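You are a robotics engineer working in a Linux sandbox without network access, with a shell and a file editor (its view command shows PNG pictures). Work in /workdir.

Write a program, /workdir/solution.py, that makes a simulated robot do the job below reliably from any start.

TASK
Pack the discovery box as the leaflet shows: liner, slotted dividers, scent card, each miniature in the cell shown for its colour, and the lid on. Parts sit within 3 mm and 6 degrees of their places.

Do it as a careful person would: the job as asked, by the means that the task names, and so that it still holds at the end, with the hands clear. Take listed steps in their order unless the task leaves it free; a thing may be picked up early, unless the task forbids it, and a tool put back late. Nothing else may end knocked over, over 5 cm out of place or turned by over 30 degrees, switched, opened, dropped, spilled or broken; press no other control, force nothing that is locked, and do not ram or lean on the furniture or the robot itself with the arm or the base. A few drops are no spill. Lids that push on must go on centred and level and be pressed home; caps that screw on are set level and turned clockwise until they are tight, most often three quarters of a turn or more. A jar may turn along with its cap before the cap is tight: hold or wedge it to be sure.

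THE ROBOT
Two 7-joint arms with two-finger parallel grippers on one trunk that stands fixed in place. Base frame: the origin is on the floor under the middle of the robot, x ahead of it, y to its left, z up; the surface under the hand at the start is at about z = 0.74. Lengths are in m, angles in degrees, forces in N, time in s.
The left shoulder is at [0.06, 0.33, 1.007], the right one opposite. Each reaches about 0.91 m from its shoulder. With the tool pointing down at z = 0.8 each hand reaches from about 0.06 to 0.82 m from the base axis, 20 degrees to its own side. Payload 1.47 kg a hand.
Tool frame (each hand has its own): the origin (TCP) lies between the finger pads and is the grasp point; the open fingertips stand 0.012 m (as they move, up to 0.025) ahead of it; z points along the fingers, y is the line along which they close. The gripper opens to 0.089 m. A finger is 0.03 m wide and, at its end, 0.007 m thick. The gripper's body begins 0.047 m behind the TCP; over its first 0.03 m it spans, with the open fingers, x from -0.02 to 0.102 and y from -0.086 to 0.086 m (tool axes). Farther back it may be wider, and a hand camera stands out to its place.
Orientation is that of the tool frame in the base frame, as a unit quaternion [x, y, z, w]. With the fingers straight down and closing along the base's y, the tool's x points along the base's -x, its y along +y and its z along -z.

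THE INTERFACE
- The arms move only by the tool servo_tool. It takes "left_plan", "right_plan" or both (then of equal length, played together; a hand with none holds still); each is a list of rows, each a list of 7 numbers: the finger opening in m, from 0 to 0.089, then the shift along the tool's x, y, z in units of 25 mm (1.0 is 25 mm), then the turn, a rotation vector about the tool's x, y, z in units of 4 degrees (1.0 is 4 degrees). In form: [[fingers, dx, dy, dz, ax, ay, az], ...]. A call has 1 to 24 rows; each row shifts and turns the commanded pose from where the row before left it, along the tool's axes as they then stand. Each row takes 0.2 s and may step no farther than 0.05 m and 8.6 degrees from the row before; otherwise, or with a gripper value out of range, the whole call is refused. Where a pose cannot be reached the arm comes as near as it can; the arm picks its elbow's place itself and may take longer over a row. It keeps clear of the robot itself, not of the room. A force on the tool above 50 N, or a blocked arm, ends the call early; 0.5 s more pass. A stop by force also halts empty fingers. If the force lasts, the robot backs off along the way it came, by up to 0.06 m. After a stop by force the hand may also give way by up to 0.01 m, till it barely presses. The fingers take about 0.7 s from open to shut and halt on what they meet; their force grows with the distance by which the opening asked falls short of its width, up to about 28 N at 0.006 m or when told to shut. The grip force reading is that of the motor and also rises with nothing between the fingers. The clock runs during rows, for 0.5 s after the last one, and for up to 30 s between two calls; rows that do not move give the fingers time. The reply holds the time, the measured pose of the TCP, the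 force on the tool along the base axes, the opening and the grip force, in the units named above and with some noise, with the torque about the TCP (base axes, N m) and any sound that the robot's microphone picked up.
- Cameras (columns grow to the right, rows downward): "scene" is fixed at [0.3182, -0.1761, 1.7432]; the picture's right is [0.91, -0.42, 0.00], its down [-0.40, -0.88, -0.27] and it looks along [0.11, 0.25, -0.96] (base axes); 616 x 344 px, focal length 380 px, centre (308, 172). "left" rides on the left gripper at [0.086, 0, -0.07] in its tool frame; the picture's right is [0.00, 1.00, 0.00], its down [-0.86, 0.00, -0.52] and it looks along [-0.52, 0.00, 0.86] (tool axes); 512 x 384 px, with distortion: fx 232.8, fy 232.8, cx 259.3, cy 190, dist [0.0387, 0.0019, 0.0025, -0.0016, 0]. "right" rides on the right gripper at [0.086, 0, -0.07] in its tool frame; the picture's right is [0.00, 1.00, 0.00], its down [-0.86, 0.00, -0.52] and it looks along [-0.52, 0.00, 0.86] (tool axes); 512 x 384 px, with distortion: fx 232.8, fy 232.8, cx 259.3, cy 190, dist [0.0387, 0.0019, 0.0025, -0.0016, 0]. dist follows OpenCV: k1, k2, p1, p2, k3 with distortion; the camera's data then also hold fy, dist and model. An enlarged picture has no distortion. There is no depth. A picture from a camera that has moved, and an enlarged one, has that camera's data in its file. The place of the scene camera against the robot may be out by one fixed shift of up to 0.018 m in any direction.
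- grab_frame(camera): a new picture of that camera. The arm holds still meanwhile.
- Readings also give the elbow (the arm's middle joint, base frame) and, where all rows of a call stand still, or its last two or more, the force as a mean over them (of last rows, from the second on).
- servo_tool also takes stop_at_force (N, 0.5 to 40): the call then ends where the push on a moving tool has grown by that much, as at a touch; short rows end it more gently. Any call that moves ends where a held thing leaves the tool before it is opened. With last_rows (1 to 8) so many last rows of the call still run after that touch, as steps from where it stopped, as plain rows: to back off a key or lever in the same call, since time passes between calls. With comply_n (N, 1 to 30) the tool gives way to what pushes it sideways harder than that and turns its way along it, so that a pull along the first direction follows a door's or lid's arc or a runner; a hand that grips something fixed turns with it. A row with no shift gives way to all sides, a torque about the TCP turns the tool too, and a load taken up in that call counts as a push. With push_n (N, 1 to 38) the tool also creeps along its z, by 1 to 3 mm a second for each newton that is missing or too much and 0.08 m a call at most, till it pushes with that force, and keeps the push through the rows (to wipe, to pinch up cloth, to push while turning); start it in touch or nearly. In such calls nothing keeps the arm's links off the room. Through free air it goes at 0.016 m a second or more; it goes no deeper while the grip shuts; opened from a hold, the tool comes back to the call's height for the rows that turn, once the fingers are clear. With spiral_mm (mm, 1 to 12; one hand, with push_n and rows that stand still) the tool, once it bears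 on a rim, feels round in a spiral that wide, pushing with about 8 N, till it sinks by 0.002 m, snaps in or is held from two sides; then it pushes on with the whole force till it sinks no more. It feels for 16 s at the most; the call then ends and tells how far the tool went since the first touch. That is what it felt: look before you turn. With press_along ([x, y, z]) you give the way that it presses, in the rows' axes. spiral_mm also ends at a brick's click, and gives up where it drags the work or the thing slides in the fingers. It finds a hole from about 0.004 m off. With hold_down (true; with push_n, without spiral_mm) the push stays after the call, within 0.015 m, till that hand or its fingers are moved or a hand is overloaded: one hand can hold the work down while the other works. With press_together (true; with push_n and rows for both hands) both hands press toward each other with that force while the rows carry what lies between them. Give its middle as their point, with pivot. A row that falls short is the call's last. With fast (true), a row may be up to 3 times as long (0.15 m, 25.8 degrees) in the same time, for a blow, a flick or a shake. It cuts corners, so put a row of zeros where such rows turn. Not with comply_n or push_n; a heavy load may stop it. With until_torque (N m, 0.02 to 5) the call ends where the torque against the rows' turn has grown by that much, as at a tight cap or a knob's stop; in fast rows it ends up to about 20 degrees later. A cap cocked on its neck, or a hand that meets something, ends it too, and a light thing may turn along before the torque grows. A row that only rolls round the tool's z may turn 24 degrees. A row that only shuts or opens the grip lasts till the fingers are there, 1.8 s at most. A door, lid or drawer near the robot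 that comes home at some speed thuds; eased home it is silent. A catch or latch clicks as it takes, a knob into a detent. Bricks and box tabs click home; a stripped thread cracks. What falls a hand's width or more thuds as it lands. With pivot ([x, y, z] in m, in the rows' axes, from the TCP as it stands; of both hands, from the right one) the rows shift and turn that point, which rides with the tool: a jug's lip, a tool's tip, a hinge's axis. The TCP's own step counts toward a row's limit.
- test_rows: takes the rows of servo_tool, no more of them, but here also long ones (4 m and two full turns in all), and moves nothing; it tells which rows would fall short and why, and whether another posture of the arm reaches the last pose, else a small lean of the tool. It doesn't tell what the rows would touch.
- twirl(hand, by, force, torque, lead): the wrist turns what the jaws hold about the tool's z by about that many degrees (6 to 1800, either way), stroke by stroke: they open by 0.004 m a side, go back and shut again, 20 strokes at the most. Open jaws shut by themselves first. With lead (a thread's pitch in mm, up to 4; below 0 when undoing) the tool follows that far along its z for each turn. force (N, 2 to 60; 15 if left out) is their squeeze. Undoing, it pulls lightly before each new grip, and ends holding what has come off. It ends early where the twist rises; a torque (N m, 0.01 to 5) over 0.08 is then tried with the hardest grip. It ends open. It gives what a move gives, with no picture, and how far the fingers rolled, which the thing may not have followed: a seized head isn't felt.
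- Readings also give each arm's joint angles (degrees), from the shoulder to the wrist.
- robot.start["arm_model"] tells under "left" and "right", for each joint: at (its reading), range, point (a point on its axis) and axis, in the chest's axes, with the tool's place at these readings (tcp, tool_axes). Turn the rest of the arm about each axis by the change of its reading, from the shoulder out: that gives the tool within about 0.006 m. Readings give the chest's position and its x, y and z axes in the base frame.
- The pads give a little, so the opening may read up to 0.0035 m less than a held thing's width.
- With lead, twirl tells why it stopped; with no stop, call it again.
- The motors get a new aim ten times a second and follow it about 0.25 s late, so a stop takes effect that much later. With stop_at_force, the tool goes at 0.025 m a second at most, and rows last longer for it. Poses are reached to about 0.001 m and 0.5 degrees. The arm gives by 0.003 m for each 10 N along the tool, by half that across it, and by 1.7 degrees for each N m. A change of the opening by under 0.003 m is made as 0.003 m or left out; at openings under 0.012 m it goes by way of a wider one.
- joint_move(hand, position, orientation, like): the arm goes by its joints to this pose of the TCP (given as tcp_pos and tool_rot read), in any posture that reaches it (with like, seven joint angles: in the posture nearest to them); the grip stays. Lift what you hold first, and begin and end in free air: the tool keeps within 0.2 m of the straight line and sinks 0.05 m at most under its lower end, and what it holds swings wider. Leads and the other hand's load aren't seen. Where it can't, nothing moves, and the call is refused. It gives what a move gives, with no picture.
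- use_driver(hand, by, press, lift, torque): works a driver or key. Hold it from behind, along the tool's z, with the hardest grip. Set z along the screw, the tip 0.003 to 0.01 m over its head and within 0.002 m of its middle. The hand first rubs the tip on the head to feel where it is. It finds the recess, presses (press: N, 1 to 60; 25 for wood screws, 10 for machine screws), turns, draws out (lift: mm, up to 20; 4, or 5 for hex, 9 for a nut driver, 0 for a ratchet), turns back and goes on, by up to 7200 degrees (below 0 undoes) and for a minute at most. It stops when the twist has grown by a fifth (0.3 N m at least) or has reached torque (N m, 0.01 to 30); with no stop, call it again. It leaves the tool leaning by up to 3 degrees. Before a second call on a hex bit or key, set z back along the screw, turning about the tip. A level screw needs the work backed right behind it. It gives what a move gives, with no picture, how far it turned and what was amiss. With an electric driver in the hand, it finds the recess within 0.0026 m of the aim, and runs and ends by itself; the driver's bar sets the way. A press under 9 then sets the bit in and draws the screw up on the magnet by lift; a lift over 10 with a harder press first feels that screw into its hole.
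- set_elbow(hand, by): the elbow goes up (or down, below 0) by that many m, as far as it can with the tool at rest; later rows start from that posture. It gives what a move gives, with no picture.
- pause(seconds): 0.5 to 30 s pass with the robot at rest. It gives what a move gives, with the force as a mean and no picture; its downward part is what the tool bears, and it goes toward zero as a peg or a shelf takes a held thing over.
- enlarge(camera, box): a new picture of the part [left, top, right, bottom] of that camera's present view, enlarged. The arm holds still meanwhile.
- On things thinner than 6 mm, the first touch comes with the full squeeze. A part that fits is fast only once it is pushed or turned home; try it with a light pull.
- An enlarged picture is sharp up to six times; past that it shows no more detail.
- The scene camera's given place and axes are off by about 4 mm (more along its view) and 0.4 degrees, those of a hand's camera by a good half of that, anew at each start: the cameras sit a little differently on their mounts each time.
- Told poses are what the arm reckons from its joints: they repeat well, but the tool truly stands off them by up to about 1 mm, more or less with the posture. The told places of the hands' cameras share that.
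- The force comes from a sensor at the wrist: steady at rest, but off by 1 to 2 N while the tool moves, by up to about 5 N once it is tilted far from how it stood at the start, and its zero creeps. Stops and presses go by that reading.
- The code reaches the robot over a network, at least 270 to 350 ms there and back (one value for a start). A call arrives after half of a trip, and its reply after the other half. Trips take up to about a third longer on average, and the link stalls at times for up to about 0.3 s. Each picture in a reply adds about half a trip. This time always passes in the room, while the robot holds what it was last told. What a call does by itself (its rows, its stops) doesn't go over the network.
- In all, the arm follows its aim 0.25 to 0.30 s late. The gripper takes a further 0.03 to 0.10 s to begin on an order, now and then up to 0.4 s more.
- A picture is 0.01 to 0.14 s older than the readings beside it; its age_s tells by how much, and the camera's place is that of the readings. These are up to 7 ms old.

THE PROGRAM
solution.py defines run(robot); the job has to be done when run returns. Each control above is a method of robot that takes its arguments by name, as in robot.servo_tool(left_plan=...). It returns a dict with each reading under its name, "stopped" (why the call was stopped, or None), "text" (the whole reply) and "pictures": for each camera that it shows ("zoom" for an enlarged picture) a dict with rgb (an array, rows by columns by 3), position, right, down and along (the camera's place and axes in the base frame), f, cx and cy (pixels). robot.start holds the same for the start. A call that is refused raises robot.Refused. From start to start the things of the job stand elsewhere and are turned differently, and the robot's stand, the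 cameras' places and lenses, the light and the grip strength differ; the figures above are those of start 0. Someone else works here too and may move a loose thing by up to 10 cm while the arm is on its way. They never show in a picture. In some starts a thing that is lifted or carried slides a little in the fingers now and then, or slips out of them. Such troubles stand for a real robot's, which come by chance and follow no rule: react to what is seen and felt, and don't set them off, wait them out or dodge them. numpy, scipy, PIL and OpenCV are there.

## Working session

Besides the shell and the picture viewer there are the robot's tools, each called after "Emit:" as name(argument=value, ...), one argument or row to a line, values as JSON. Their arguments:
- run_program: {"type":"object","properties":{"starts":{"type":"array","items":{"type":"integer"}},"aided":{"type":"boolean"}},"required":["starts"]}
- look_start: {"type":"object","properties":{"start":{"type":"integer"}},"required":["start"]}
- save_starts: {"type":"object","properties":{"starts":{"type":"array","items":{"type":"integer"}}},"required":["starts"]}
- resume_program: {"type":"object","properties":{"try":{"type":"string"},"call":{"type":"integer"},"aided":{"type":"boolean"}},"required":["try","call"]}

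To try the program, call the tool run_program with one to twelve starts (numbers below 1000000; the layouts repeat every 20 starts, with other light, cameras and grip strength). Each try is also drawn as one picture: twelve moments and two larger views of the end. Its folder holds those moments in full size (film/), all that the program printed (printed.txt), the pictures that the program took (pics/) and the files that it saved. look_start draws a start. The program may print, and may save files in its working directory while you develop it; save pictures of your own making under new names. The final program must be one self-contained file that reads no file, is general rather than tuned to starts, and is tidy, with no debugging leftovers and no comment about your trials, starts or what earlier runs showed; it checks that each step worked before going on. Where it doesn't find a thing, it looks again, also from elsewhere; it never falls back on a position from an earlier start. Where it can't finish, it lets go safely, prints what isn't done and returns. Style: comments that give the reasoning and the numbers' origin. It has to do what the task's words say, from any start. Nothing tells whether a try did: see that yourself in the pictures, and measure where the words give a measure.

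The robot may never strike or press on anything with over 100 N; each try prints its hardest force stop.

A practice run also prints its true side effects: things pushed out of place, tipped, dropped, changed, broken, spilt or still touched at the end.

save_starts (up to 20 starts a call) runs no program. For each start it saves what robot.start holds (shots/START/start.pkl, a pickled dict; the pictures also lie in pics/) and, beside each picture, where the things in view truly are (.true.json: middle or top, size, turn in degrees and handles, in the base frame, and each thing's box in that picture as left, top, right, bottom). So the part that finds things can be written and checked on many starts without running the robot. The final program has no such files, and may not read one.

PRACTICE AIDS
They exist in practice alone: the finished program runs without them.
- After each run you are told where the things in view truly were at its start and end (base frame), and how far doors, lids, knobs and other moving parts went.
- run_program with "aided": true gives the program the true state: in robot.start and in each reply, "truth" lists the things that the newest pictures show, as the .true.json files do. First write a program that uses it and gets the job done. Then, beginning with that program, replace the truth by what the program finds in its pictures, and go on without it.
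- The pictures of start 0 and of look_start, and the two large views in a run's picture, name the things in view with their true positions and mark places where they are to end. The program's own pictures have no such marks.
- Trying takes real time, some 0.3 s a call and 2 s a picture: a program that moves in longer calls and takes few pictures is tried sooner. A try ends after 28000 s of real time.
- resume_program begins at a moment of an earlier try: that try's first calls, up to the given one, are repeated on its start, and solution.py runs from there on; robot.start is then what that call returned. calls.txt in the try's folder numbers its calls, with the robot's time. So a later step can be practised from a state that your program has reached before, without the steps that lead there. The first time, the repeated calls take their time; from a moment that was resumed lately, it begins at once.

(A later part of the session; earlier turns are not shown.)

```bash
cd /workdir && cat src/a_geom.py src/b_shapes.py
```

```text
import contextlib
import itertools
from functools import cache, cached_property

import cv2
import numpy as np
from scipy import ndimage, optimize
from scipy.spatial.transform import Rotation

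# All lengths are mm and all angles degrees; metres appear only at the robot's interface.
TABLE = 740.0
WORKPLACE = (150, -650), (1000, 550)  # corners of all that either hand can reach or see well
X, Y, Z = np.eye(3)


class Trouble(Exception):
    """A step did not work; whoever catches it looks again and retries."""


class Dropped(Trouble):
    """What a hand held has left it."""


class Short(Trouble):
    """A hand did not get where it was sent."""


class Lost(Trouble):
    """Trying again will not help."""


# ---------------------------------------------------------------- poses (4 x 4 matrices)

def pose(position=(0, 0, 0), turn=(0, 0, 0)):
    """A pose from a position and a rotation vector."""
    T = np.eye(4)
    T[:3, :3] = Rotation.from_rotvec(np.radians(turn)).as_matrix()
    T[:3, 3] = position
    return T


def upright(x=0.0, y=0.0, z=0.0, yaw=0.0):
    return pose((x, y, z), (0, 0, yaw))


def tool_down(position, yaw, lean=0.0):
    """Fingers down and the camera on the side that `yaw` points away from. With `lean` the
    fingers swing toward the camera's side, which brings the camera over them."""
    return upright(*position, yaw) @ pose(turn=(0, 180 + lean, 0))


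def finger_tip(gap):
    """How far the fingertips stand ahead of the TCP; the fingers swing on links."""
    return np.interp(gap, (0, 20, 50, 89), (24.4, 25.1, 22.5, 12))


def raised(T, height):
    return upright(z=height) @ T


def inverse(T):
    return np.linalg.inv(T)


def apply(T, points):
    return np.asarray(points, float) @ T[:3, :3].T + T[:3, 3]


def turn_of(T):
    return np.degrees(Rotation.from_matrix(T[:3, :3]).as_rotvec())


def difference(A, B):
    """How far apart two poses are, as (mm, degrees)."""
    D = inverse(A) @ B
    return np.linalg.norm(D[:3, 3]), np.linalg.norm(turn_of(D))


def is_near(A, B, distance, angle):
    return np.linalg.norm(A[:3, 3] - B[:3, 3]) < distance and difference(A, B)[1] < angle


def yaw_of(T):
    """Heading of a thing or a tool, read from its y axis, which a lean leaves level."""
    return np.degrees(np.arctan2(-T[0, 1], T[1, 1]))


def tilt_of(T):
    return np.degrees(np.arccos(np.clip(T[2, 2], -1, 1)))


def wrap(angle):
    return (angle + 180) % 360 - 180


def unit(v):
    return v / np.maximum(np.linalg.norm(v, axis=-1, keepdims=True), 1e-9)


def block(x, y, z):
    """A solid block from its three (low, high) ranges."""
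    return np.sort(np.array([x, y, z], float), axis=1).T


def corners_of(solid, margin=0.0):
    return np.array(list(itertools.product(*zip(solid[0] - margin, solid[1] + margin))))


def hidden(points, eye, solids):
    """Which points have one of the (pose, block) solids between them and the eye."""
    out = np.zeros(len(points), bool)
    for T, (low, high) in solids:
        into = inverse(T)
        p = apply(into, points)
        ray = apply(into, eye) - p
        ray[np.abs(ray) < 1e-9] = 1e-9
        a, b = (low - p) / ray, (high - p) / ray
        enter, leave = np.minimum(a, b).max(1), np.maximum(a, b).min(1)
        out |= (leave > np.maximum(enter, 0.002)) & (enter < 1)
    return out

# ---------------------------------------------------------------- the parts of the kit
# Their sizes were measured by fitting these outlines to close-ups from several sides.

def edge(start, end, inward, channel, sign=1, radius=0.0, step=2.5):
    """Sample points along an edge. `inward` points to the part's side of it, where the picture's
    `channel` is higher (sign 1), lower (-1) or just different (0). With a radius, the line is the
    axis of a rounding, whose outline depends on the view."""
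    start, end = np.array(start, float), np.array(end, float)
    count = max(1, round(np.linalg.norm(end - start) / step))
    along = unit(end - start)
    return [(*(start + (end - start) * (i + 0.5) / count), *along, *inward,
             CHANNELS.index(channel), sign, radius) for i in range(count)]


def placed(T, outline, eye):
    """The edges of outline(eye) for something that stands at T."""
    R = T[:3, :3]
    return [(*apply(T, e[:3]), *R @ e[3:6], *R @ e[6:9], *e[9:])
            for e in outline(apply(inverse(T), eye))]


def four_sides(eye, one_side):
    """The edges of one_side(k, eye), which describes side k as if it faced +y, on all sides."""
    return [e for k in range(4)
            for e in placed(upright(yaw=90 * k), lambda local: one_side(k, local), eye)]


def walls(outer, inner, height):
    """Four walls from the outer and inner (x low, x high, y low, y high)."""
    return [block((outer[0], inner[0]), outer[2:], (0, height)),
            block((inner[1], outer[1]), outer[2:], (0, height)),
            block(outer[:2], (outer[2], inner[2]), (0, height)),
            block(outer[:2], (inner[3], outer[3]), (0, height))]


def square_ring(inner, outer):
    return lambda x, y: (np.maximum(abs(x), abs(y)) >= inner) & (np.maximum(abs(x), abs(y)) < outer)


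def round_ring(inner, outer):
    return lambda x, y: (np.hypot(x, y) >= inner) & (np.hypot(x, y) < outer)


def strips(x_from, x_to, y_middles, half_width):
    """Strips along x, on both sides of the y axis."""
    return lambda x, y: ((abs(x) >= x_from) & (abs(x) < x_to)
                         & np.any([abs(y - middle) < half_width for middle in y_middles], 0))


class Shape:
    """A kind of part, with its origin under its middle.

    extent        the block that holds it
    solids        blocks that hide what lies behind them
    outline(eye)  the edges that show from `eye`, for measuring its pose
    pattern       (weight, colours, height, region) terms by which it is spotted on the table
    grips(lean)   tool poses that hold it; the fingers then read `width`"""

    turns = range(0, 90, 4)  # headings at which the pattern is tried
    guesses = (0, 90)  # further turns that only the outline can tell apart
    symmetry = 2  # in how many headings it looks and fits the same
    spread = (2, 2, 1.2, 1, 1, 2)  # of a spotted pose; it may stand on the edge of the 2 mm mat
    leans = (0,)
    mouth = 40.0  # how far above home its foot meets the seat: the liner's height
    peek = (0, 0, 0)  # where it hovers, in the tool's axes, while it and its seat are measured
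    wide = False  # so wide that it hides its seat when it is right over it
    stop_short = 0.0
    push = 3.0  # N with which it is set home

    @property
    def bulk(self):
        """The blocks that a hand must keep out of."""
        return self.solids

    def span(self, grip):
        """What the fingers read when they hold it by this grip."""
        return self.width

    def pinch(self, tips, yaw, lean=0.0):
        """The tool pose that has the middle of the fingertips at `tips`."""
        return tool_down(tips, yaw, lean) @ pose((0, 0, -finger_tip(self.width)))


class Box(Shape):
    half, height, wall, floor = (58.5, 61.4), 30.0, 3.0, 3.5
    extent = block((-58.5, 58.5), (-61.4, 61.4), (0, 30))
    solids = walls((-57.5, 57.5, -60.4, 60.4), (-55.8, 55.8, -58.7, 58.7), 29)
    pattern = [(0.6, "maroon", 18, square_ring(45, 58)), (0.4, "maroon", 18, square_ring(0, 30)),
               (-0.7, "maroon", 18, square_ring(66, 76)), (-1, "gold", 40, square_ring(0, 20))]

    def outline(self, eye):
        def side(k, eye):
            out, r = self.half[1 - k % 2], 1.0
            top, inner = self.height - r, out - self.wall
            if eye[1] > out:
                return edge((-52, out - r, r), (52, out - r, r), Z, "maroon", radius=r)
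            return (edge((-54, out - r, top), (54, out - r, top), -Y - Z, "maroon", radius=r)
                    + edge((-50, inner, self.floor), (50, inner, self.floor), Y, "any", 0, step=5))
        return four_sides(eye, side)


class Liner(Shape):
    """Origin under the middle of the nine cells; the card's pocket is on the +y side."""
    height, inner, groove_end, pitch, width = 40.0, 48.5, 51.5, 33.0, 6.0
    pocket = (54.2, 57.5)
    offset = 2.9  # from the cells' middle to the middle of the outer walls
    extent = block((-54.5, 54.5), (-54.5, 60.3), (0, 40))
    solids = walls((-54.2, 54.2, -54.2, 60), (-48.8, 48.8, -48.8, 48.8), 39.7)
    bulk = [extent]
    pattern = [(1.2, "white", 41, square_ring(50, 55)), (-0.7, "white", 41, square_ring(0, 35)),
               (-0.5, "white", 41, square_ring(62, 70))]
    guesses, symmetry = (0, 90, 180, 270), 1
    mouth, peek, wide = Box.height - Box.floor, (-40, 0, 0), True

    def outline(self, eye):
        top, inner = self.height, self.inner

        def side(k, eye):
            edges = []
            for a, b in ((-46, -20), (-13, 13), (20, 46)):
                edges += edge((a, inner, top), (b, inner, top), Y, "light")
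            for x in (-self.pitch / 2, self.pitch / 2):
                edges += edge((x - 1, self.groove_end, top), (x + 1, self.groove_end, top), Y, "light")
                if eye[1] < 0 and abs(eye[0] - x) < -0.6 * eye[1]:
                    for s in (-1, 1):
                        edges += edge((x + 1.4 * s, inner, 5), (x + 1.4 * s, inner, 34), s * X,
                                      "light", step=5)
            if k == 0:
                for y, inward in zip(self.pocket, (-Y, Y)):
                    edges += edge((-46, y, top), (46, y, top), inward, "light")
            return edges
        return four_sides(eye, side)

    def grips(self, lean):
        """By the middle of a plain wall, 11 deep: the liner stands 13 out of the box."""
        return [upright(yaw=wall) @ self.pinch((0, -self.groove_end, self.height - 11), yaw)
                for wall in (-90, 0, 90) for yaw in (0, 180)]


CELLS = [(x * Liner.pitch, y * Liner.pitch) for y in (1, 0, -1) for x in (-1, 0, 1)]


class Plate(Shape):
    """A divider or the card, standing on edge along x."""
    depth = 10.0  # of the grip

    def __init__(self, length, width, height, colour, channel, stop_short=0, peek=(0, 0, 0)):
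        self.length, self.width, self.height = length, width, height
        self.colour, self.channel, self.stop_short, self.peek = colour, channel, stop_short, peek
        self.extent = block((-length / 2, length / 2), (-width / 2, width / 2), (0, height))
        self.solids = [self.extent + [[0.3], [-0.3]]]

    def outline(self, eye):
        low, high = self.extent
        middle = (low + high) / 2
        edges = []
        for axis in range(3):
            i, j = [k for k in range(3) if k != axis]
            for si, sj in itertools.product((0, 1), repeat=2):
                start = middle.copy()
                start[i], start[j] = self.extent[si, i], self.extent[sj, j]
                outward, end = np.sign(start - middle), start.copy()
                facing = ((eye - start) * outward > 0).sum()
                if axis != 1 and facing == 1:
                    start[axis], end[axis] = low[axis] + 1.5, high[axis] - 1.5
                    edges += edge(start, end, -outward, self.channel, step=1.5)
                elif axis == 1 and facing and abs(eye[1]) < 15:
                    # Seen edge-on, only these short edges tell where it ends, so they count often.
                    start[1], end[1] = -0.1, 0.1
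                    look = (self.channel, 1) if facing == 1 else ("any", 0)
                    edges += 12 * edge(start, end, -outward, *look)
        return [e for e in edges if abs(abs(e[0]) - Liner.pitch / 2) > 3.5]

    def grips(self, lean):
        return [self.pinch((0, 0, self.height - self.depth), yaw) for yaw in (0, 180)]


BLACK_DIVIDER = Plate(102, 2, 36, "black", "black")
# Its fingers do not fit between the black dividers, so it is let go 9 above home.
YELLOW_DIVIDER = Plate(102, 2, 36, "gold", "yellow", stop_short=9)
# It would not show against the white wall that it goes into, so it is measured beside it.
CARD = Plate(85, 1, 58, "white", "light", peek=(0, 20, 0))


class Rack(Shape):
    """A wooden block on a wooden table: it is known by the plates that still stand in it."""
    extent = block((-63, 63), (-78, 78), (0, 22))
    slots = (-60, -30, 0, 30, 60)
    turns, guesses, symmetry = range(0, 360, 4), (0,), 1

    def __init__(self, stock):
        self.stock = stock

    @property
    def plates(self):
        return [(thing.shape, thing.local) for thing in self.stock
                if getattr(thing.carrier, "shape", None) is self]

    @property
    def solids(self):
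        return [self.extent] + [plate.extent + T[:3, 3] + [[0.3], [-0.3]] for plate, T in self.plates]

    @property
    def bulk(self):
        return [self.extent]

    @property
    def pattern(self):
        filled = {T[1, 3]: plate.colour for plate, T in self.plates}
        terms = []
        for y in self.slots:
            colour, height = (filled[y], 35) if y in filled else ("black", 22)
            terms += [(0.4, colour, height, strips(0, 48, [y], 2)),
                      (-0.3, colour, height, strips(58, 66, [y], 4)),
                      (-0.15, colour, height, strips(0, 48, [y - 15, y + 15], 2))]
        return terms

    def outline(self, eye):
        return [e for plate, T in self.plates for e in placed(T, plate.outline, eye)]


class Miniature(Shape):
    """A clear glass block with a coloured core, a label on each side and a round cap."""
    half, middle, height, width, cap_top = 14.5, 18.0, 56.0, 15.2, 7.1
    extent = block((-14.5, 14.5), (-14.5, 14.5), (0, 56))
    solids = [block((-9, 9), (-9, 9), (3, 30)), block((-4.9, 4.9), (-4.9, 4.9), (33, 55.5))]
    bulk = [block((-14.5, 14.5), (-14.5, 14.5), (0, 36)), block((-7.6, 7.6), (-7.6, 7.6), (36, 56))]
    # (0 for its colour or 1 for white, normal, corners) of the cap, the core's ends and sides,
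    # and the labels
    faces = [(0, None, np.array([(7.5 * np.cos(a), 7.5 * np.sin(a), z)
                                 for a in np.arange(8) * np.pi / 4 for z in (38, 56)]))]
    faces += [(0, s * Z, corners_of(block((-11, 11), (-11, 11), (z, z)))) for s, z in ((1, 34), (-1, 4))]
    faces += [(layer, apply(upright(yaw=yaw), Y), apply(upright(yaw=yaw), corners_of(side)))
              for yaw in range(0, 360, 90)
              for layer, side in ((0, block((-11, 11), (12, 12), (4, 33))),
                                  (1, block((-10, 10), (14.7, 14.7), (12.5, 23.5))))]
    lying = pose((-middle, 0, half), (0, 90, 0))  # from the spot under its middle, cap toward +x
    turns, guesses, symmetry = (0,), range(0, 90, 15), 4
    spread = (1.5, 1.5, 1, 2, 2, 5)
    leans = (0, 10, 20, 33, 48)

    def __init__(self, colour):
        self.colour = colour
        self.pattern = [(0.5, colour, 54, round_ring(0, 6)), (0.5, colour, 32, round_ring(0, 11)),
                        (-2, colour, 32, round_ring(26, 36))]

    def outline(self, eye):
        def side(k, eye):
            edges = []
            if 36 - eye[2] < eye[1] < 25:  # the rounded top edges of the core and the glass
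                edges += edge((-7, 9, 31.3), (7, 9, 31.3), -Y - Z, "any", 0, radius=3, step=1)
            if abs(eye[1]) < 25 and eye[2] > 36:
                edges += edge((-9, 13, 34.3), (9, 13, 34.3), -Y - Z, "any", 0, radius=1.5, step=2)
            facing = unit(eye - (0, self.half, self.middle))[1]
            if facing > 0.15:  # the label, which fades when it is seen at a flat angle
                step = max(0.65 / facing, 1)
                for s in (-1, 1):
                    z = self.middle + 5.5 * s
                    edges += edge((-9, 14.7, z), (9, 14.7, z), -s * Z, "light", step=step)
                    edges += edge((10 * s, 14.7, 13), (10 * s, 14.7, 23), -s * X, "light", step=0.7 * step)
            return edges
        edges = four_sides(eye, side)
        for angle in np.radians(np.arange(0, 360, 6)):
            out = np.array([np.cos(angle), np.sin(angle), 0])
            if (out @ eye < 0.3 * np.hypot(*eye[:2])) == (eye[2] > self.height) or np.hypot(*eye[:2]) < 25:
                point, along = self.cap_top * out + self.height * Z, np.cross(Z, out)
                edges += edge(point - 0.1 * along, point + 0.1 * along, Z - out, "any", 0)
        if np.hypot(*eye[:2]) > abs(eye[2] - self.height):  # from the side, the cap's flanks show
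            for s in (-1, 1):
                edges += edge(41 * Z, 54 * Z, s * np.cross(Z, eye), "any", 0, self.width / 2, step=1)
        return edges

    def grips(self, lean):
        """By the cap, 12 deep. Leaning fingers move up and along, so that the lower corner of
        their 30 wide tips still clears the liner's top at 40."""
        slope = np.sin(np.radians(lean))
        return [self.pinch((0, 0, 44 + 4 * slope), yaw, lean) @ pose((12 * slope, 0, 0))
                for yaw in range(0, 360, 15)]

    def fallen_grips(self):
        """Across the glass from all round, across the cap, or from end to end. When it lies, the
        lower corner of the fingertips stays 5 or more over what it lies on."""
        grips = []
        for yaw, lean in itertools.product(range(0, 360, 90), (0, 30, 55, 90, 125, -35, -65, -90, -145)):
            past_axis = np.sign(lean) * max(7.5 - 15 * abs(np.cos(np.radians(lean))), -3)
            grips.append(upright(yaw=yaw) @ self.pinch((-past_axis, 0, self.middle - 1), 0, lean))
        for yaw, lean in itertools.product(range(0, 360, 45), (-90, 90)):
            grips.append(self.pinch((0, 0, self.height - 3), yaw, lean) @ pose((0, 0, 6)))
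            grips.append(self.pinch((0, 0, self.height / 2), yaw, lean) @ upright(0, 0, 5, 90))
        return grips

    def span(self, grip):
        if abs(grip[2, 1]) > 0.5:
            return self.height
        return self.width if apply(grip, (0, 0, finger_tip(20)))[2] > 36 else 2 * self.half


class Lid(Shape):
    """Too wide for the fingers, so it is held by its bow, which lies along x."""
    half, height, ribbon, width = Box.half, 40.0, 8.2, 20.0
    mouth, peek, wide, push = Liner.height + Box.floor - Box.height, (-50, 0, 0), True, 10.0
    extent = block((-58.5, 58.5), (-61.4, 61.4), (0, 59))
    solids = [block((-58, 58), (-61, 61), (0.5, 39.5)), block((-37, 37), (-10.5, 10.5), (40, 59))]

    @property
    def pattern(self):
        def ribbons(x, y):
            return square_ring(0, 57)(x, y) & (np.minimum(abs(x), abs(y)) < 7)

        def quarters(x, y):
            return square_ring(0, 57)(x, y) & (np.minimum(abs(x), abs(y)) > 11)
        return [(0.7, "gold", 40, ribbons), (0.3, "maroon", 40, quarters), (-0.7, "gold", 40, quarters)]

    def outline(self, eye):
        def side(k, eye):
            out, top, edges = self.half[1 - k % 2], self.height, []
            for s in (-1, 1):
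                ends = (s * 11, out, top), (s * 56, out, top)
                edges += edge(*ends, -Y, "maroon") if eye[1] < out else edge(*ends, -Y, "any", 0)
                edges += edge((s * self.ribbon, 12, top), (s * self.ribbon, out - 2, top), s * X,
                              "maroon")
                if eye[1] > out + 10:
                    edges += edge((s * 11, out, 0), (s * 56, out, 0), Z, "any", 0, step=5)
            return edges
        return four_sides(eye, side)

    def grips(self, lean):
        return [self.pinch((0, 0, self.height + 2.5), yaw) for yaw in (0, 180)]


class Leaflet(Shape):
    """A board of 420 x 300 that leans back by 30 degrees; the origin is under its lower edge."""
    extent = block((-210, 210), (0, 400), (0, 264))
    solids, bulk = [], [block((-210, 210), (0, 400), (0, 4))]  # only its foot
    board = pose((0, 0, 4), (-30, 0, 0))
    plan = pose((101.6, 0, 45.2))  # the drawing "from above", on the board
    scale = 0.556  # of that drawing
    pattern = [(0.6, "white", 4, strips(0, 205, [10], 10)), (0.2, "wood", 4, strips(0, 205, [-13], 9)),
               (0.2, "wood", 4, strips(218, 238, [5], 15)), (-0.3, "white", 4, strips(0, 205, [-13], 9)),
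               (-0.3, "white", 4, strips(218, 238, [0], 10))]
    turns = range(-120, -59, 2)  # it faces the robot

    def drawn(self, x, y):
        """Where the drawing shows the point x, y of the box; it has the card at the top."""
        return apply(self.board @ self.plan, (self.scale * x, 0, self.scale * y))

    def outline(self, eye):
        corners = [self.drawn(sx * Box.half[0], sy * Box.half[1])
                   for sx, sy in ((-1, -1), (1, -1), (1, 1), (-1, 1))]
        return [e for a, b in zip(corners, corners[1:] + corners[:1])
                for e in edge(a, b, self.drawn(0, 0) - (a + b) / 2, "light", -1)]


class Thing:
    """A part whose pose is kept relative to what carries it: the table (None), another part or
    an arm."""

    def __init__(self, name, shape, T=None, carrier=None):
        self.name, self.shape, self.local, self.carrier = name, shape, T, carrier
        self.settled = True  # it stands on the table as far as is known

    @property
    def known(self):
        return self.local is not None and getattr(self.carrier, "known", True)

    @property
    def pose(self):
        return self.local if self.carrier is None else self.carrier.pose @ self.local

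    @pose.setter
    def pose(self, T):
        self.local = T if self.carrier is None else inverse(self.carrier.pose) @ T

    def ride_on(self, carrier):
        T = self.pose
        self.carrier = carrier
        self.pose = T

    def solids(self):
        return [(self.pose, solid) for solid in self.shape.solids]

    def distance(self, points, blocks=None):
        """How near the nearest of the points comes to its bulk or other blocks; negative inside."""
        local = apply(inverse(self.pose), points)
        return min(np.maximum(low - local, local - high).max(-1).min()
                   for low, high in blocks or self.shape.bulk)

    @property
    def middle(self):
        return apply(self.pose, self.shape.extent.mean(0))

    def corners(self, margin=0.0):
        return apply(self.pose, corners_of(self.shape.extent, margin))

    def inset(self, points):
        """How far inside its footprint the points are; negative outside."""
        flat = apply(inverse(self.pose), points)[..., :2]
        low, high = self.shape.extent[:, :2]
        return np.minimum(flat - low, high - flat).min(-1)
```

```bash
cd /workdir && cat src/c_vision.py
```

```text
# ---------------------------------------------------------------- pictures and outline fitting

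# Mixes of R, G, B, of which the best counts. "maroon" and "yellow" are near zero on wood, so
# shadows barely show in them. "black" is for dark grey against wood, white or maroon.
CHANNEL_MIX = {"light": [(0, 0.3, 0.7)], "maroon": [(1, -1.3, 0)], "yellow": [(0.5, 0.5, -1.6)],
               "black": [(-0.8, -0.2, 0), (-1, 1, 0)]}
CHANNELS = [*CHANNEL_MIX, "any"]

# Hue, half its range, and the ranges of saturation and of brightness (wood is 1), as measured
# in pictures balanced on the table's wood. The first nine are the miniatures' colours.
COLOURS = {
    "red": (2, 10, 0.42, 2, 0.62, 9), "orange": (24, 8, 0.52, 2, 0.7, 9),
    "yellow": (45, 8, 0.52, 2, 0.7, 9), "green": (112, 28, 0.24, 2, 0.4, 9),
    "teal": (180, 22, 0.26, 2, 0.45, 9), "blue": (228, 18, 0.3, 2, 0.45, 9),
    "purple": (272, 24, 0.24, 2, 0.4, 9), "pink": (337, 16, 0.2, 0.5, 0.78, 9),
    "white": (0, 360, -1, 0.17, 0.8, 9),
    "maroon": (352, 18, 0.17, 2, 0.2, 0.95), "gold": (40, 10, 0.52, 2, 0.3, 9),
    "black": (0, 360, -1, 2, -1, 0.42), "wood": (35, 10, 0.22, 0.5, 0.55, 9),
    "mat": (0, 360, -1, 0.15, 0.35, 0.75)}
SCENTS = list(COLOURS)[:9]
WOOD = np.array([1, 0.85, 0.64])  # its colour where paper comes out neutral


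def wood_in(rgb):
    """The colour that the table's wood has in a wide picture, or None if it shows too little."""
    hue, saturation, value = cv2.split(cv2.cvtColor(rgb.astype(np.float32) / 255, cv2.COLOR_RGB2HSV))
    wooden = (abs(hue - 40) < 13) & (abs(saturation - 0.4) < 0.15) & (value > 0.3)
    return np.median(rgb[wooden], 0) if wooden.mean() > 0.05 else None


class View:
    """A picture without distortion, with the pose of its camera and the solids that are known
    to stand in the way."""

    def __init__(self, picture, mount_error=np.eye(4), solids=(), wood=180 * WOOD):
        self.rgb = picture["rgb"]
        self.focal = np.array([picture["f"], picture.get("fy", picture["f"])], float)
        self.centre = np.array([picture["cx"], picture["cy"]], float)
        if picture.get("dist") is not None:
            K = np.array([[self.focal[0], 0, self.centre[0]], [0, self.focal[1], self.centre[1]],
                          [0, 0, 1]])
            self.rgb = cv2.undistort(self.rgb, K, np.array(picture["dist"], float))
        axes = np.column_stack([picture[k] for k in ("right", "down", "along")])
        self.told = pose(1000 * np.array(picture["position"]),
                         np.degrees(Rotation.from_matrix(axes).as_rotvec()))
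        self.pose = self.told @ mount_error
        self.solids, self.wood = list(solids), wood
        self.smooth = cv2.GaussianBlur(self.rgb.astype(np.float32), (0, 0), 0.6)
        self.image = self.smooth * (180 / max(float(np.percentile(self.smooth.max(2), 85)), 20))

    @property
    def eye(self):
        return self.pose[:3, 3]

    def project(self, points):
        c = apply(inverse(self.pose), points)
        return c[..., :2] / np.maximum(c[..., 2:], 1) * self.focal + self.centre

    def inside(self, pixels, margin=0):
        size = np.array(self.rgb.shape[1::-1])
        return np.all((pixels >= margin) & (pixels <= size - 1 - margin), axis=-1)

    def sample(self, image, points):
        """The image's values at an array (rows x columns x 3) of points."""
        return cv2.remap(image, self.project(points).astype(np.float32), None, cv2.INTER_LINEAR)

    @cached_property
    def open(self):
        """1 where the picture shows the room rather than the hand or what it holds."""
        height, width = self.rgb.shape[:2]
        pixels = np.dstack(np.meshgrid(np.arange(0, width, 4), np.arange(0, height, 4)))
        rays = np.dstack([(pixels - self.centre) / self.focal, np.ones(pixels.shape[:2])])
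        free = ~hidden(apply(self.pose, 400 * rays.reshape(-1, 3)), self.eye, self.solids)
        free = cv2.resize(free.reshape(rays.shape[:2]).astype(np.float32), (width, height))
        return cv2.erode(free * self.rgb.any(2), np.ones((7, 7)))

    @cached_property
    def hsv(self):
        return cv2.cvtColor((self.smooth * WOOD / self.wood).astype(np.float32), cv2.COLOR_RGB2HSV)


def likeness(hsv, colour, shaded=False):
    """From 0 to 1, how well pixels have a colour; the borders of its ranges are soft. The ranges
    are for faces that look up; `shaded` lets in flanks too, except where they would be just grey."""
    middle, reach, palest, deepest, darkest, lightest = COLOURS[colour]
    darkest *= 1 if not shaded else 0.75 if colour == "white" else 0.4
    hue, saturation, value = np.moveaxis(hsv, -1, 0)
    margins = [(reach - abs(wrap(hue - middle))) / 4, (saturation - palest) / 0.08,
               (deepest - saturation) / 0.08, (value - darkest) / 0.1, (lightest - value) / 0.1]
    return np.clip(np.minimum.reduce(margins) + 0.5, 0, 1).astype(np.float32)


class TableMap:
    """Views laid over each other on a level grid, to spot things by their colour patterns."""
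    cell = 2.0

    def __init__(self, views, low, high):
        self.views, self.layers = views, {}
        x, y = np.meshgrid(*(np.arange(a, b, self.cell) for a, b in zip(low, high)))
        self.points = np.dstack([x, y, np.full(x.shape, TABLE)])

    def layer(self, colour, height):
        """In what share of the views the points at this height have the colour."""
        if (colour, height) not in self.layers:
            points, total, seen = self.points + height * Z, 0, 0
            for view in self.views:
                # Glare pales what is seen from straight above, and flat views smear it.
                slope = np.linalg.norm((points - view.eye)[..., :2], axis=2) / (view.eye[2] - TABLE)
                weight = np.interp(slope, (0.1, 0.3, 1, 1.5), (0.3, 1, 1, 0))
                weight *= view.sample(view.open, points)
                total += weight * view.sample(likeness(view.hsv, colour), points)
                seen += weight
            self.layers[colour, height] = (total / np.maximum(seen, 0.2)).astype(np.float32)
        return self.layers[colour, height]

    def spot(self, shape, allowed, turns):
        """The pose where the shape's pattern fits best, and its score: about 1 for a clear find."""
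        reach = np.ceil((np.abs(shape.extent[:, 0]).max() * 1.2 + 35) / self.cell)
        x, y = np.meshgrid(*2 * [np.arange(-reach, reach + 1) * self.cell])
        best = (None, -np.inf)
        for yaw in turns:
            cos, sin = np.cos(np.radians(yaw)), np.sin(np.radians(yaw))
            kernels = {}
            for weight, colour, height, region in shape.pattern:
                mask = region(cos * x + sin * y, cos * y - sin * x)
                kernels[colour, height] = kernels.get((colour, height), 0) + weight * mask / mask.sum()
            score = sum(cv2.filter2D(self.layer(*key), -1, kernel) for key, kernel in kernels.items())
            score[~allowed] = -np.inf
            cell = np.unravel_index(score.argmax(), score.shape)
            if score[cell] > best[1]:
                best = (upright(*self.points[cell], yaw), score[cell])
        return best


class Edges:
    """The visible edge samples of a shape at pose T in one view, and the contrast that the
    picture shows across each of them, up to `reach` mm to either side."""

    def __init__(self, view, shape, T, reach):
        table = np.array(shape.outline(apply(inverse(T), view.eye))).reshape(-1, 12)
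        points = apply(T, table[:, :3])
        along, inward = table[:, 3:6] @ T[:3, :3].T, table[:, 6:9] @ T[:3, :3].T
        across = unit(np.cross(along, points - view.eye))
        across *= np.where(np.sum(across * inward, 1) < 0, -1, 1)[:, None]
        points -= across * table[:, 11:]
        solids = view.solids + [(T, solid) for solid in shape.solids]
        keep = view.inside(view.project(points), 4) & ~hidden(points, view.eye, solids)
        self.points, self.across, table = points[keep], across[keep], table[keep]
        self.view, self.count = view, int(keep.sum())
        if not self.count:
            return
        self.pixel = np.median(apply(inverse(view.pose), self.points)[:, 2]) / view.focal[0]
        self.step = self.pixel / 2
        half = int(reach / self.step) + 4
        self.offsets = np.arange(-half + 1, half) * self.step
        line = self.points[:, None] + np.outer(np.arange(-half, half + 1), self.step)[None] \
            * self.across[:, None]
        profile = sum(view.sample(view.image, line + k * self.pixel * along[keep][:, None])
                      for k in (-1.5, 0, 1.5)) / 3
        slope = profile[:, 2:] - profile[:, :-2]
        self.contrast = np.linalg.norm(slope, axis=2) / 1.7
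        for index, mixes in enumerate(CHANNEL_MIX.values()):
            rows = table[:, 9] == index
            self.contrast[rows] = (slope[rows] @ np.transpose(mixes)).max(2) * table[rows, 10:11]

    def rates(self, pivot):
        """How far each sample moves across its edge per mm and degree of motion about `pivot`."""
        turn = np.radians(np.cross(self.points - pivot[:3, 3], self.across))
        return np.hstack([self.across @ pivot[:3, :3], turn @ pivot[:3, :3]])

    def votes(self, blur):
        """Contrast squashed to 0..1, so that no strong stray edge outvotes several true ones."""
        strength = np.maximum(self.contrast, 0)
        votes = ndimage.maximum_filter1d(strength / (strength + 8), 1 + 2 * int(blur / self.step), 1)
        return ndimage.gaussian_filter1d(votes, max(0.5 * blur / self.step, 0.5), 1)

    def nearest(self, reach):
        """Offset to each sample's best edge, and whether it stands out from the grain."""
        c = self.contrast
        peak = np.zeros(c.shape, bool)
        peak[:, 1:-1] = (c[:, 1:-1] >= c[:, 2:]) & (c[:, 1:-1] > c[:, :-2]) & (c[:, 1:-1] > 2.5)
        merit = peak * np.sqrt(np.abs(c)) * np.exp(-(self.offsets / reach) ** 2)
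        j = np.clip(merit.argmax(1), 1, c.shape[1] - 2)
        rows = np.arange(self.count)
        left, top, right = c[rows, j - 1], c[rows, j], c[rows, j + 1]
        fine = np.clip(0.5 * (left - right) / np.minimum(left - 2 * top + right, -1e-6), -1, 1)
        return self.offsets[j] + fine * self.step, peak[rows, j]


class Fit:
    """A fitted pose; `matched` is the share of the outline that lies on edges in the pictures."""

    def __init__(self, T, matched=0.0, count=0):
        self.pose, self.matched, self.count = T, matched, count
        self.merit = matched * count / (count + 20)  # a few samples match too easily


def moved_about(pivot, motion):
    return pivot @ pose(motion[:3], motion[3:]) @ inverse(pivot)


def search_grid(views, shape, T, pivot, spread):
    """The best start for a fit, from a grid over the three least certain freedoms."""
    seen = [e for e in (Edges(view, shape, T, 0) for view in views) if e.count]
    if not seen:
        return T
    lever = np.percentile(np.abs(np.vstack([e.rates(pivot) for e in seen])), 85, axis=0)
    span = 2.5 * spread * lever
    blur = max(span.max() / 10, 0.4)
    axes = [np.zeros(1)] * 6
    for k in np.argsort(-span)[:3]:
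        axes[k] = np.linspace(-2.5, 2.5, 1 + 2 * int(np.ceil(1.5 * span[k] / blur))) * spread[k]
    grid = np.array(list(itertools.product(*axes)))
    score = np.zeros(len(grid))
    for edges in (Edges(e.view, shape, T, 2.5 * span.max() + 1) for e in seen):
        votes = edges.votes(blur)
        for rates, row in zip(edges.rates(pivot), votes):
            score += np.interp(grid @ rates, edges.offsets, row, left=0, right=0)
    score *= 1 - 0.01 * np.sum((grid / spread) ** 2, 1)
    return moved_about(pivot, grid[score.argmax()]) @ T


def refine(views, shape, T, guess, spread, pivot, mount_spread=None):
    """Pull the outline from T onto the nearest edges, with ever shorter reach. With mount_spread
    the views' common camera mount is corrected too."""
    sigma = spread if mount_spread is None else np.r_[spread, mount_spread]
    for reach in (2.0, 1.4, 1.0, 0.7, 0.5, 0.5):
        rates, offsets, scales, count = [], [], [], 0
        for view in views:
            scale = max(reach, 2 * np.linalg.norm(T[:3, 3] - view.eye) / view.focal[0])
            edges = Edges(view, shape, T, 1.5 * scale)
            count += edges.count
            if edges.count:
                offset, found = edges.nearest(scale)
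                J = edges.rates(pivot)
                if mount_spread is not None:
                    J = np.hstack([J, -edges.rates(view.pose)])
                rates.append(J[found])
                offsets.append(offset[found])
                scales.append(np.full(found.sum(), scale))
        if count < 8:
            return Fit(guess)
        J, offset, scale = np.vstack(rates), np.concatenate(offsets), np.concatenate(scales)
        so_far = inverse(pivot) @ T @ inverse(guess) @ pivot
        state = np.r_[so_far[:3, 3], turn_of(so_far)]
        if mount_spread is not None:
            mount = inverse(views[0].told) @ views[0].pose
            state = np.r_[state, mount[:3, 3], turn_of(mount)]
        motion = np.zeros(len(sigma))
        for _ in range(4):
            # Neighbouring samples err together, so each counts as good to 0.7 only.
            weight = 1 / (0.7 * (1 + (2 * (offset - J @ motion) / scale) ** 2)) ** 2
            motion = np.linalg.solve(J.T @ (J * weight[:, None]) + np.diag(sigma ** -2.0),
                                     J.T @ (weight * offset) - state / sigma ** 2)
        T = moved_about(pivot, motion[:6]) @ T
        if mount_spread is not None:
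            for view in views:
                view.pose = view.pose @ pose(motion[6:9], motion[9:])
    return Fit(T, np.sum(np.abs(offset - J @ motion) < 0.6 * scale) / count, count / len(views))


def fit(views, shape, guess, spread, pivot=None, thorough=True):
    """Fit a shape's outline to the views. `spread` is how far (one sigma, in shift and turn about
    `pivot`) the true pose may be from the guess."""
    spread = np.array(spread, float)
    pivot = guess if pivot is None else pivot
    best = refine(views, shape, search_grid(views, shape, guess, pivot, spread), guess, spread, pivot)
    # A rim has two edges, and a side may have caught on the wrong one: shake it loose.
    for shake in np.vstack([np.diag(spread), -np.diag(spread)]) * 2:
        if thorough and best.matched < 0.95:
            other = refine(views, shape, moved_about(pivot, shake) @ best.pose, guess, spread, pivot)
            best = other if other.merit > best.merit + 0.02 else best
    return best


def fit_turned(views, shape, guesses, spread, pivot=None):
    """The best fit from several guesses."""
    rough = max((fit(views, shape, guess, spread, pivot, thorough=False) for guess in guesses),
                key=lambda result: result.merit)
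    return fit(views, shape, rough.pose, spread, pivot)


def fit_mount(views, shape, guess):
    """Fit a thing that stands on the table or the mat, together with the offset of the camera
    that took the views. Each view alone puts the thing off by that offset, turned as the camera
    was; least squares on this give the start from which all edges are fitted at once."""
    alone = [fit([view], shape, guess, (3, 3, 3, 1, 1, 1.5)) for view in views]
    good = [(view, result.pose) for view, result in zip(views, alone) if result.matched > 0.7]
    if len(good) < 3:
        return Fit(guess)
    # The unknowns are the thing's place and the offset. Each equation is divided by its sigma.
    rows = [np.hstack([np.eye(3), -view.pose[:3, :3]]) for view, _ in good]
    rows += [np.eye(6)[3:] / 3.5, np.eye(6)[2:3] / 0.7]
    values = [T[:3, 3] for _, T in good] + [np.zeros(3), [(TABLE + 1) / 0.7]]
    solution = np.linalg.lstsq(np.vstack(rows), np.concatenate(values), rcond=None)[0]
    for view in views:
        view.pose = view.pose @ pose(solution[3:])
    start = upright(*solution[:3], yaw_of(good[0][1]))
    return refine(views, shape, start, start, np.array((3, 3, 0.7, 1, 1, 2)), start,
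                  mount_spread=(3, 3, 3.5, 0.05, 0.05, 0.05))


def colour_blobs(views, colour, points):
    """For a solid grid of points 3 apart, how well the views agree on a small blob of a colour."""
    shares, seen = [], 0
    flat = points.reshape(len(points), -1, 3)
    for view in views:
        open_ = view.sample(view.open, flat)
        shares.append(open_ * view.sample(likeness(view.hsv, colour), flat) + 0.3 * (1 - open_))
        seen += open_
    hull = (np.prod(shares, 0) ** (2 / len(views)) * (seen > 1.5)).reshape(points.shape[:3])
    return ndimage.gaussian_filter(hull, 2.5) - 1.5 * ndimage.gaussian_filter(hull, 8)


def cap_shows(views, colour, T):
    """From 0 to 1, how well the two best views show a colour where the cap of a miniature at T
    would be; glare or the card may spoil a third."""
    points = apply(T, [list(itertools.product((-3, 3), (-3, 3), (48, 54)))])
    shares = [view.sample(likeness(view.hsv, colour, True), points).mean() for view in views]
    return sum(sorted(shares)[-2:]) / 2


class Patch:
    """The colours that a view shows round a point, at 2 mm a pixel."""
    grid = np.dstack(np.meshgrid(*2 * [np.arange(-40, 41)]))

    def __init__(self, view, point, colour):
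        self.toward = unit(view.eye - point)
        right = unit(np.cross(self.toward, view.pose[:3, 1]))
        self.axes = np.column_stack([right, np.cross(self.toward, right)]) / 2
        points = point + self.grid @ (4 * self.axes.T)
        self.open = view.sample(view.open, points)
        self.layers = [self.open * view.sample(likeness(view.hsv, c, True), points)
                       for c in (colour, "white")]

    def scores(self, shape, R, shifts):
        """How well the shape, turned by R and with its middle so shifted, explains the patch."""
        masks = np.zeros((3, 49, 49), np.float32)  # its colour, white, and all of it
        toward = self.toward @ R
        faces = sorted(shape.faces, key=lambda face: face[2].mean(0) @ toward)
        for layer, normal, corners in faces:
            # Glass that is seen at a flat angle mirrors the table instead of showing the core.
            weight = 1 if normal is None else np.clip((normal @ toward - 0.3) / 0.4, 0, 1)
            pixels = 16 * (24 + (corners - shape.middle * Z) @ R.T @ self.axes)
            hull = cv2.convexHull(pixels.astype(np.int32))
            for k, mask in enumerate(masks):
                if weight or k == 2:
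                    cv2.fillConvexPoly(mask, hull, float(k == 2 or weight * (k == layer)), shift=4)
        halo = cv2.dilate(masks[2], np.ones((7, 7))) - masks[2]
        score = (cv2.filter2D(self.layers[0], -1, masks[0] - 0.5 * halo)
                 + cv2.filter2D(self.layers[1], -1, 1.5 * masks[1])
                 - cv2.filter2D(self.open, -1, 0.35 * (masks[0] + 1.5 * masks[1])))
        return ndimage.map_coordinates(score, (40 + shifts @ self.axes).T[::-1], order=1)


def fit_fallen(views, shape, point):
    """Fit a miniature in any attitude within 30 of a point. Its colours, tried in all attitudes
    about 15 degrees apart, give the likeliest poses; its edges decide between them."""
    patches = [Patch(view, point, shape.colour) for view in views]
    shifts = np.array(list(itertools.product(np.arange(-30, 31, 3.0), repeat=3)))
    shifts = shifts[shifts[:, 2] + point[2] > TABLE + shape.half - 3]
    found = []
    for tilt, roll in itertools.product((0, 20, 40, 60, 75, 90, 105, 125, 150, 180), (0, 30, 60)):
        for heading in np.linspace(0, 360, int(24 * np.sin(np.radians(tilt))) + 1, endpoint=False):
            T = upright(yaw=heading) @ pose(turn=(0, tilt, 0)) @ upright(yaw=roll)
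            score = sum(patch.scores(shape, T[:3, :3], shifts) for patch in patches)
            level = tilt == 0 or (tilt, roll) == (90, 0)
            found.append((-score.max() * (1.1 if level else 1),
                          pose(point + shifts[score.argmax()]) @ T @ upright(z=-shape.middle)))
    # From above, its colours hardly tell how a standing one is turned.
    standing = [found[0][1] @ upright(yaw=turn) for turn in shape.guesses]
    fits = [fit_turned(views, shape, standing, (2, 2, 2, 1.5, 1.5, 5), found[0][1] @ upright(z=45))]
    fits += [fit(views, shape, T, (1.5, 1.5, 1.5, 5, 5, 8), T @ upright(z=25), thorough=rank < 3)
             for rank, (_, T) in enumerate(sorted(found, key=lambda option: option[0])[:8])]
    best = max(fits[1:], key=lambda result: result.merit)
    best = fit(views, shape, best.pose, (1, 1, 1, 3, 3, 4), best.pose @ upright(z=25))
    return best if best.merit > fits[0].merit + 0.05 else fits[0]
```

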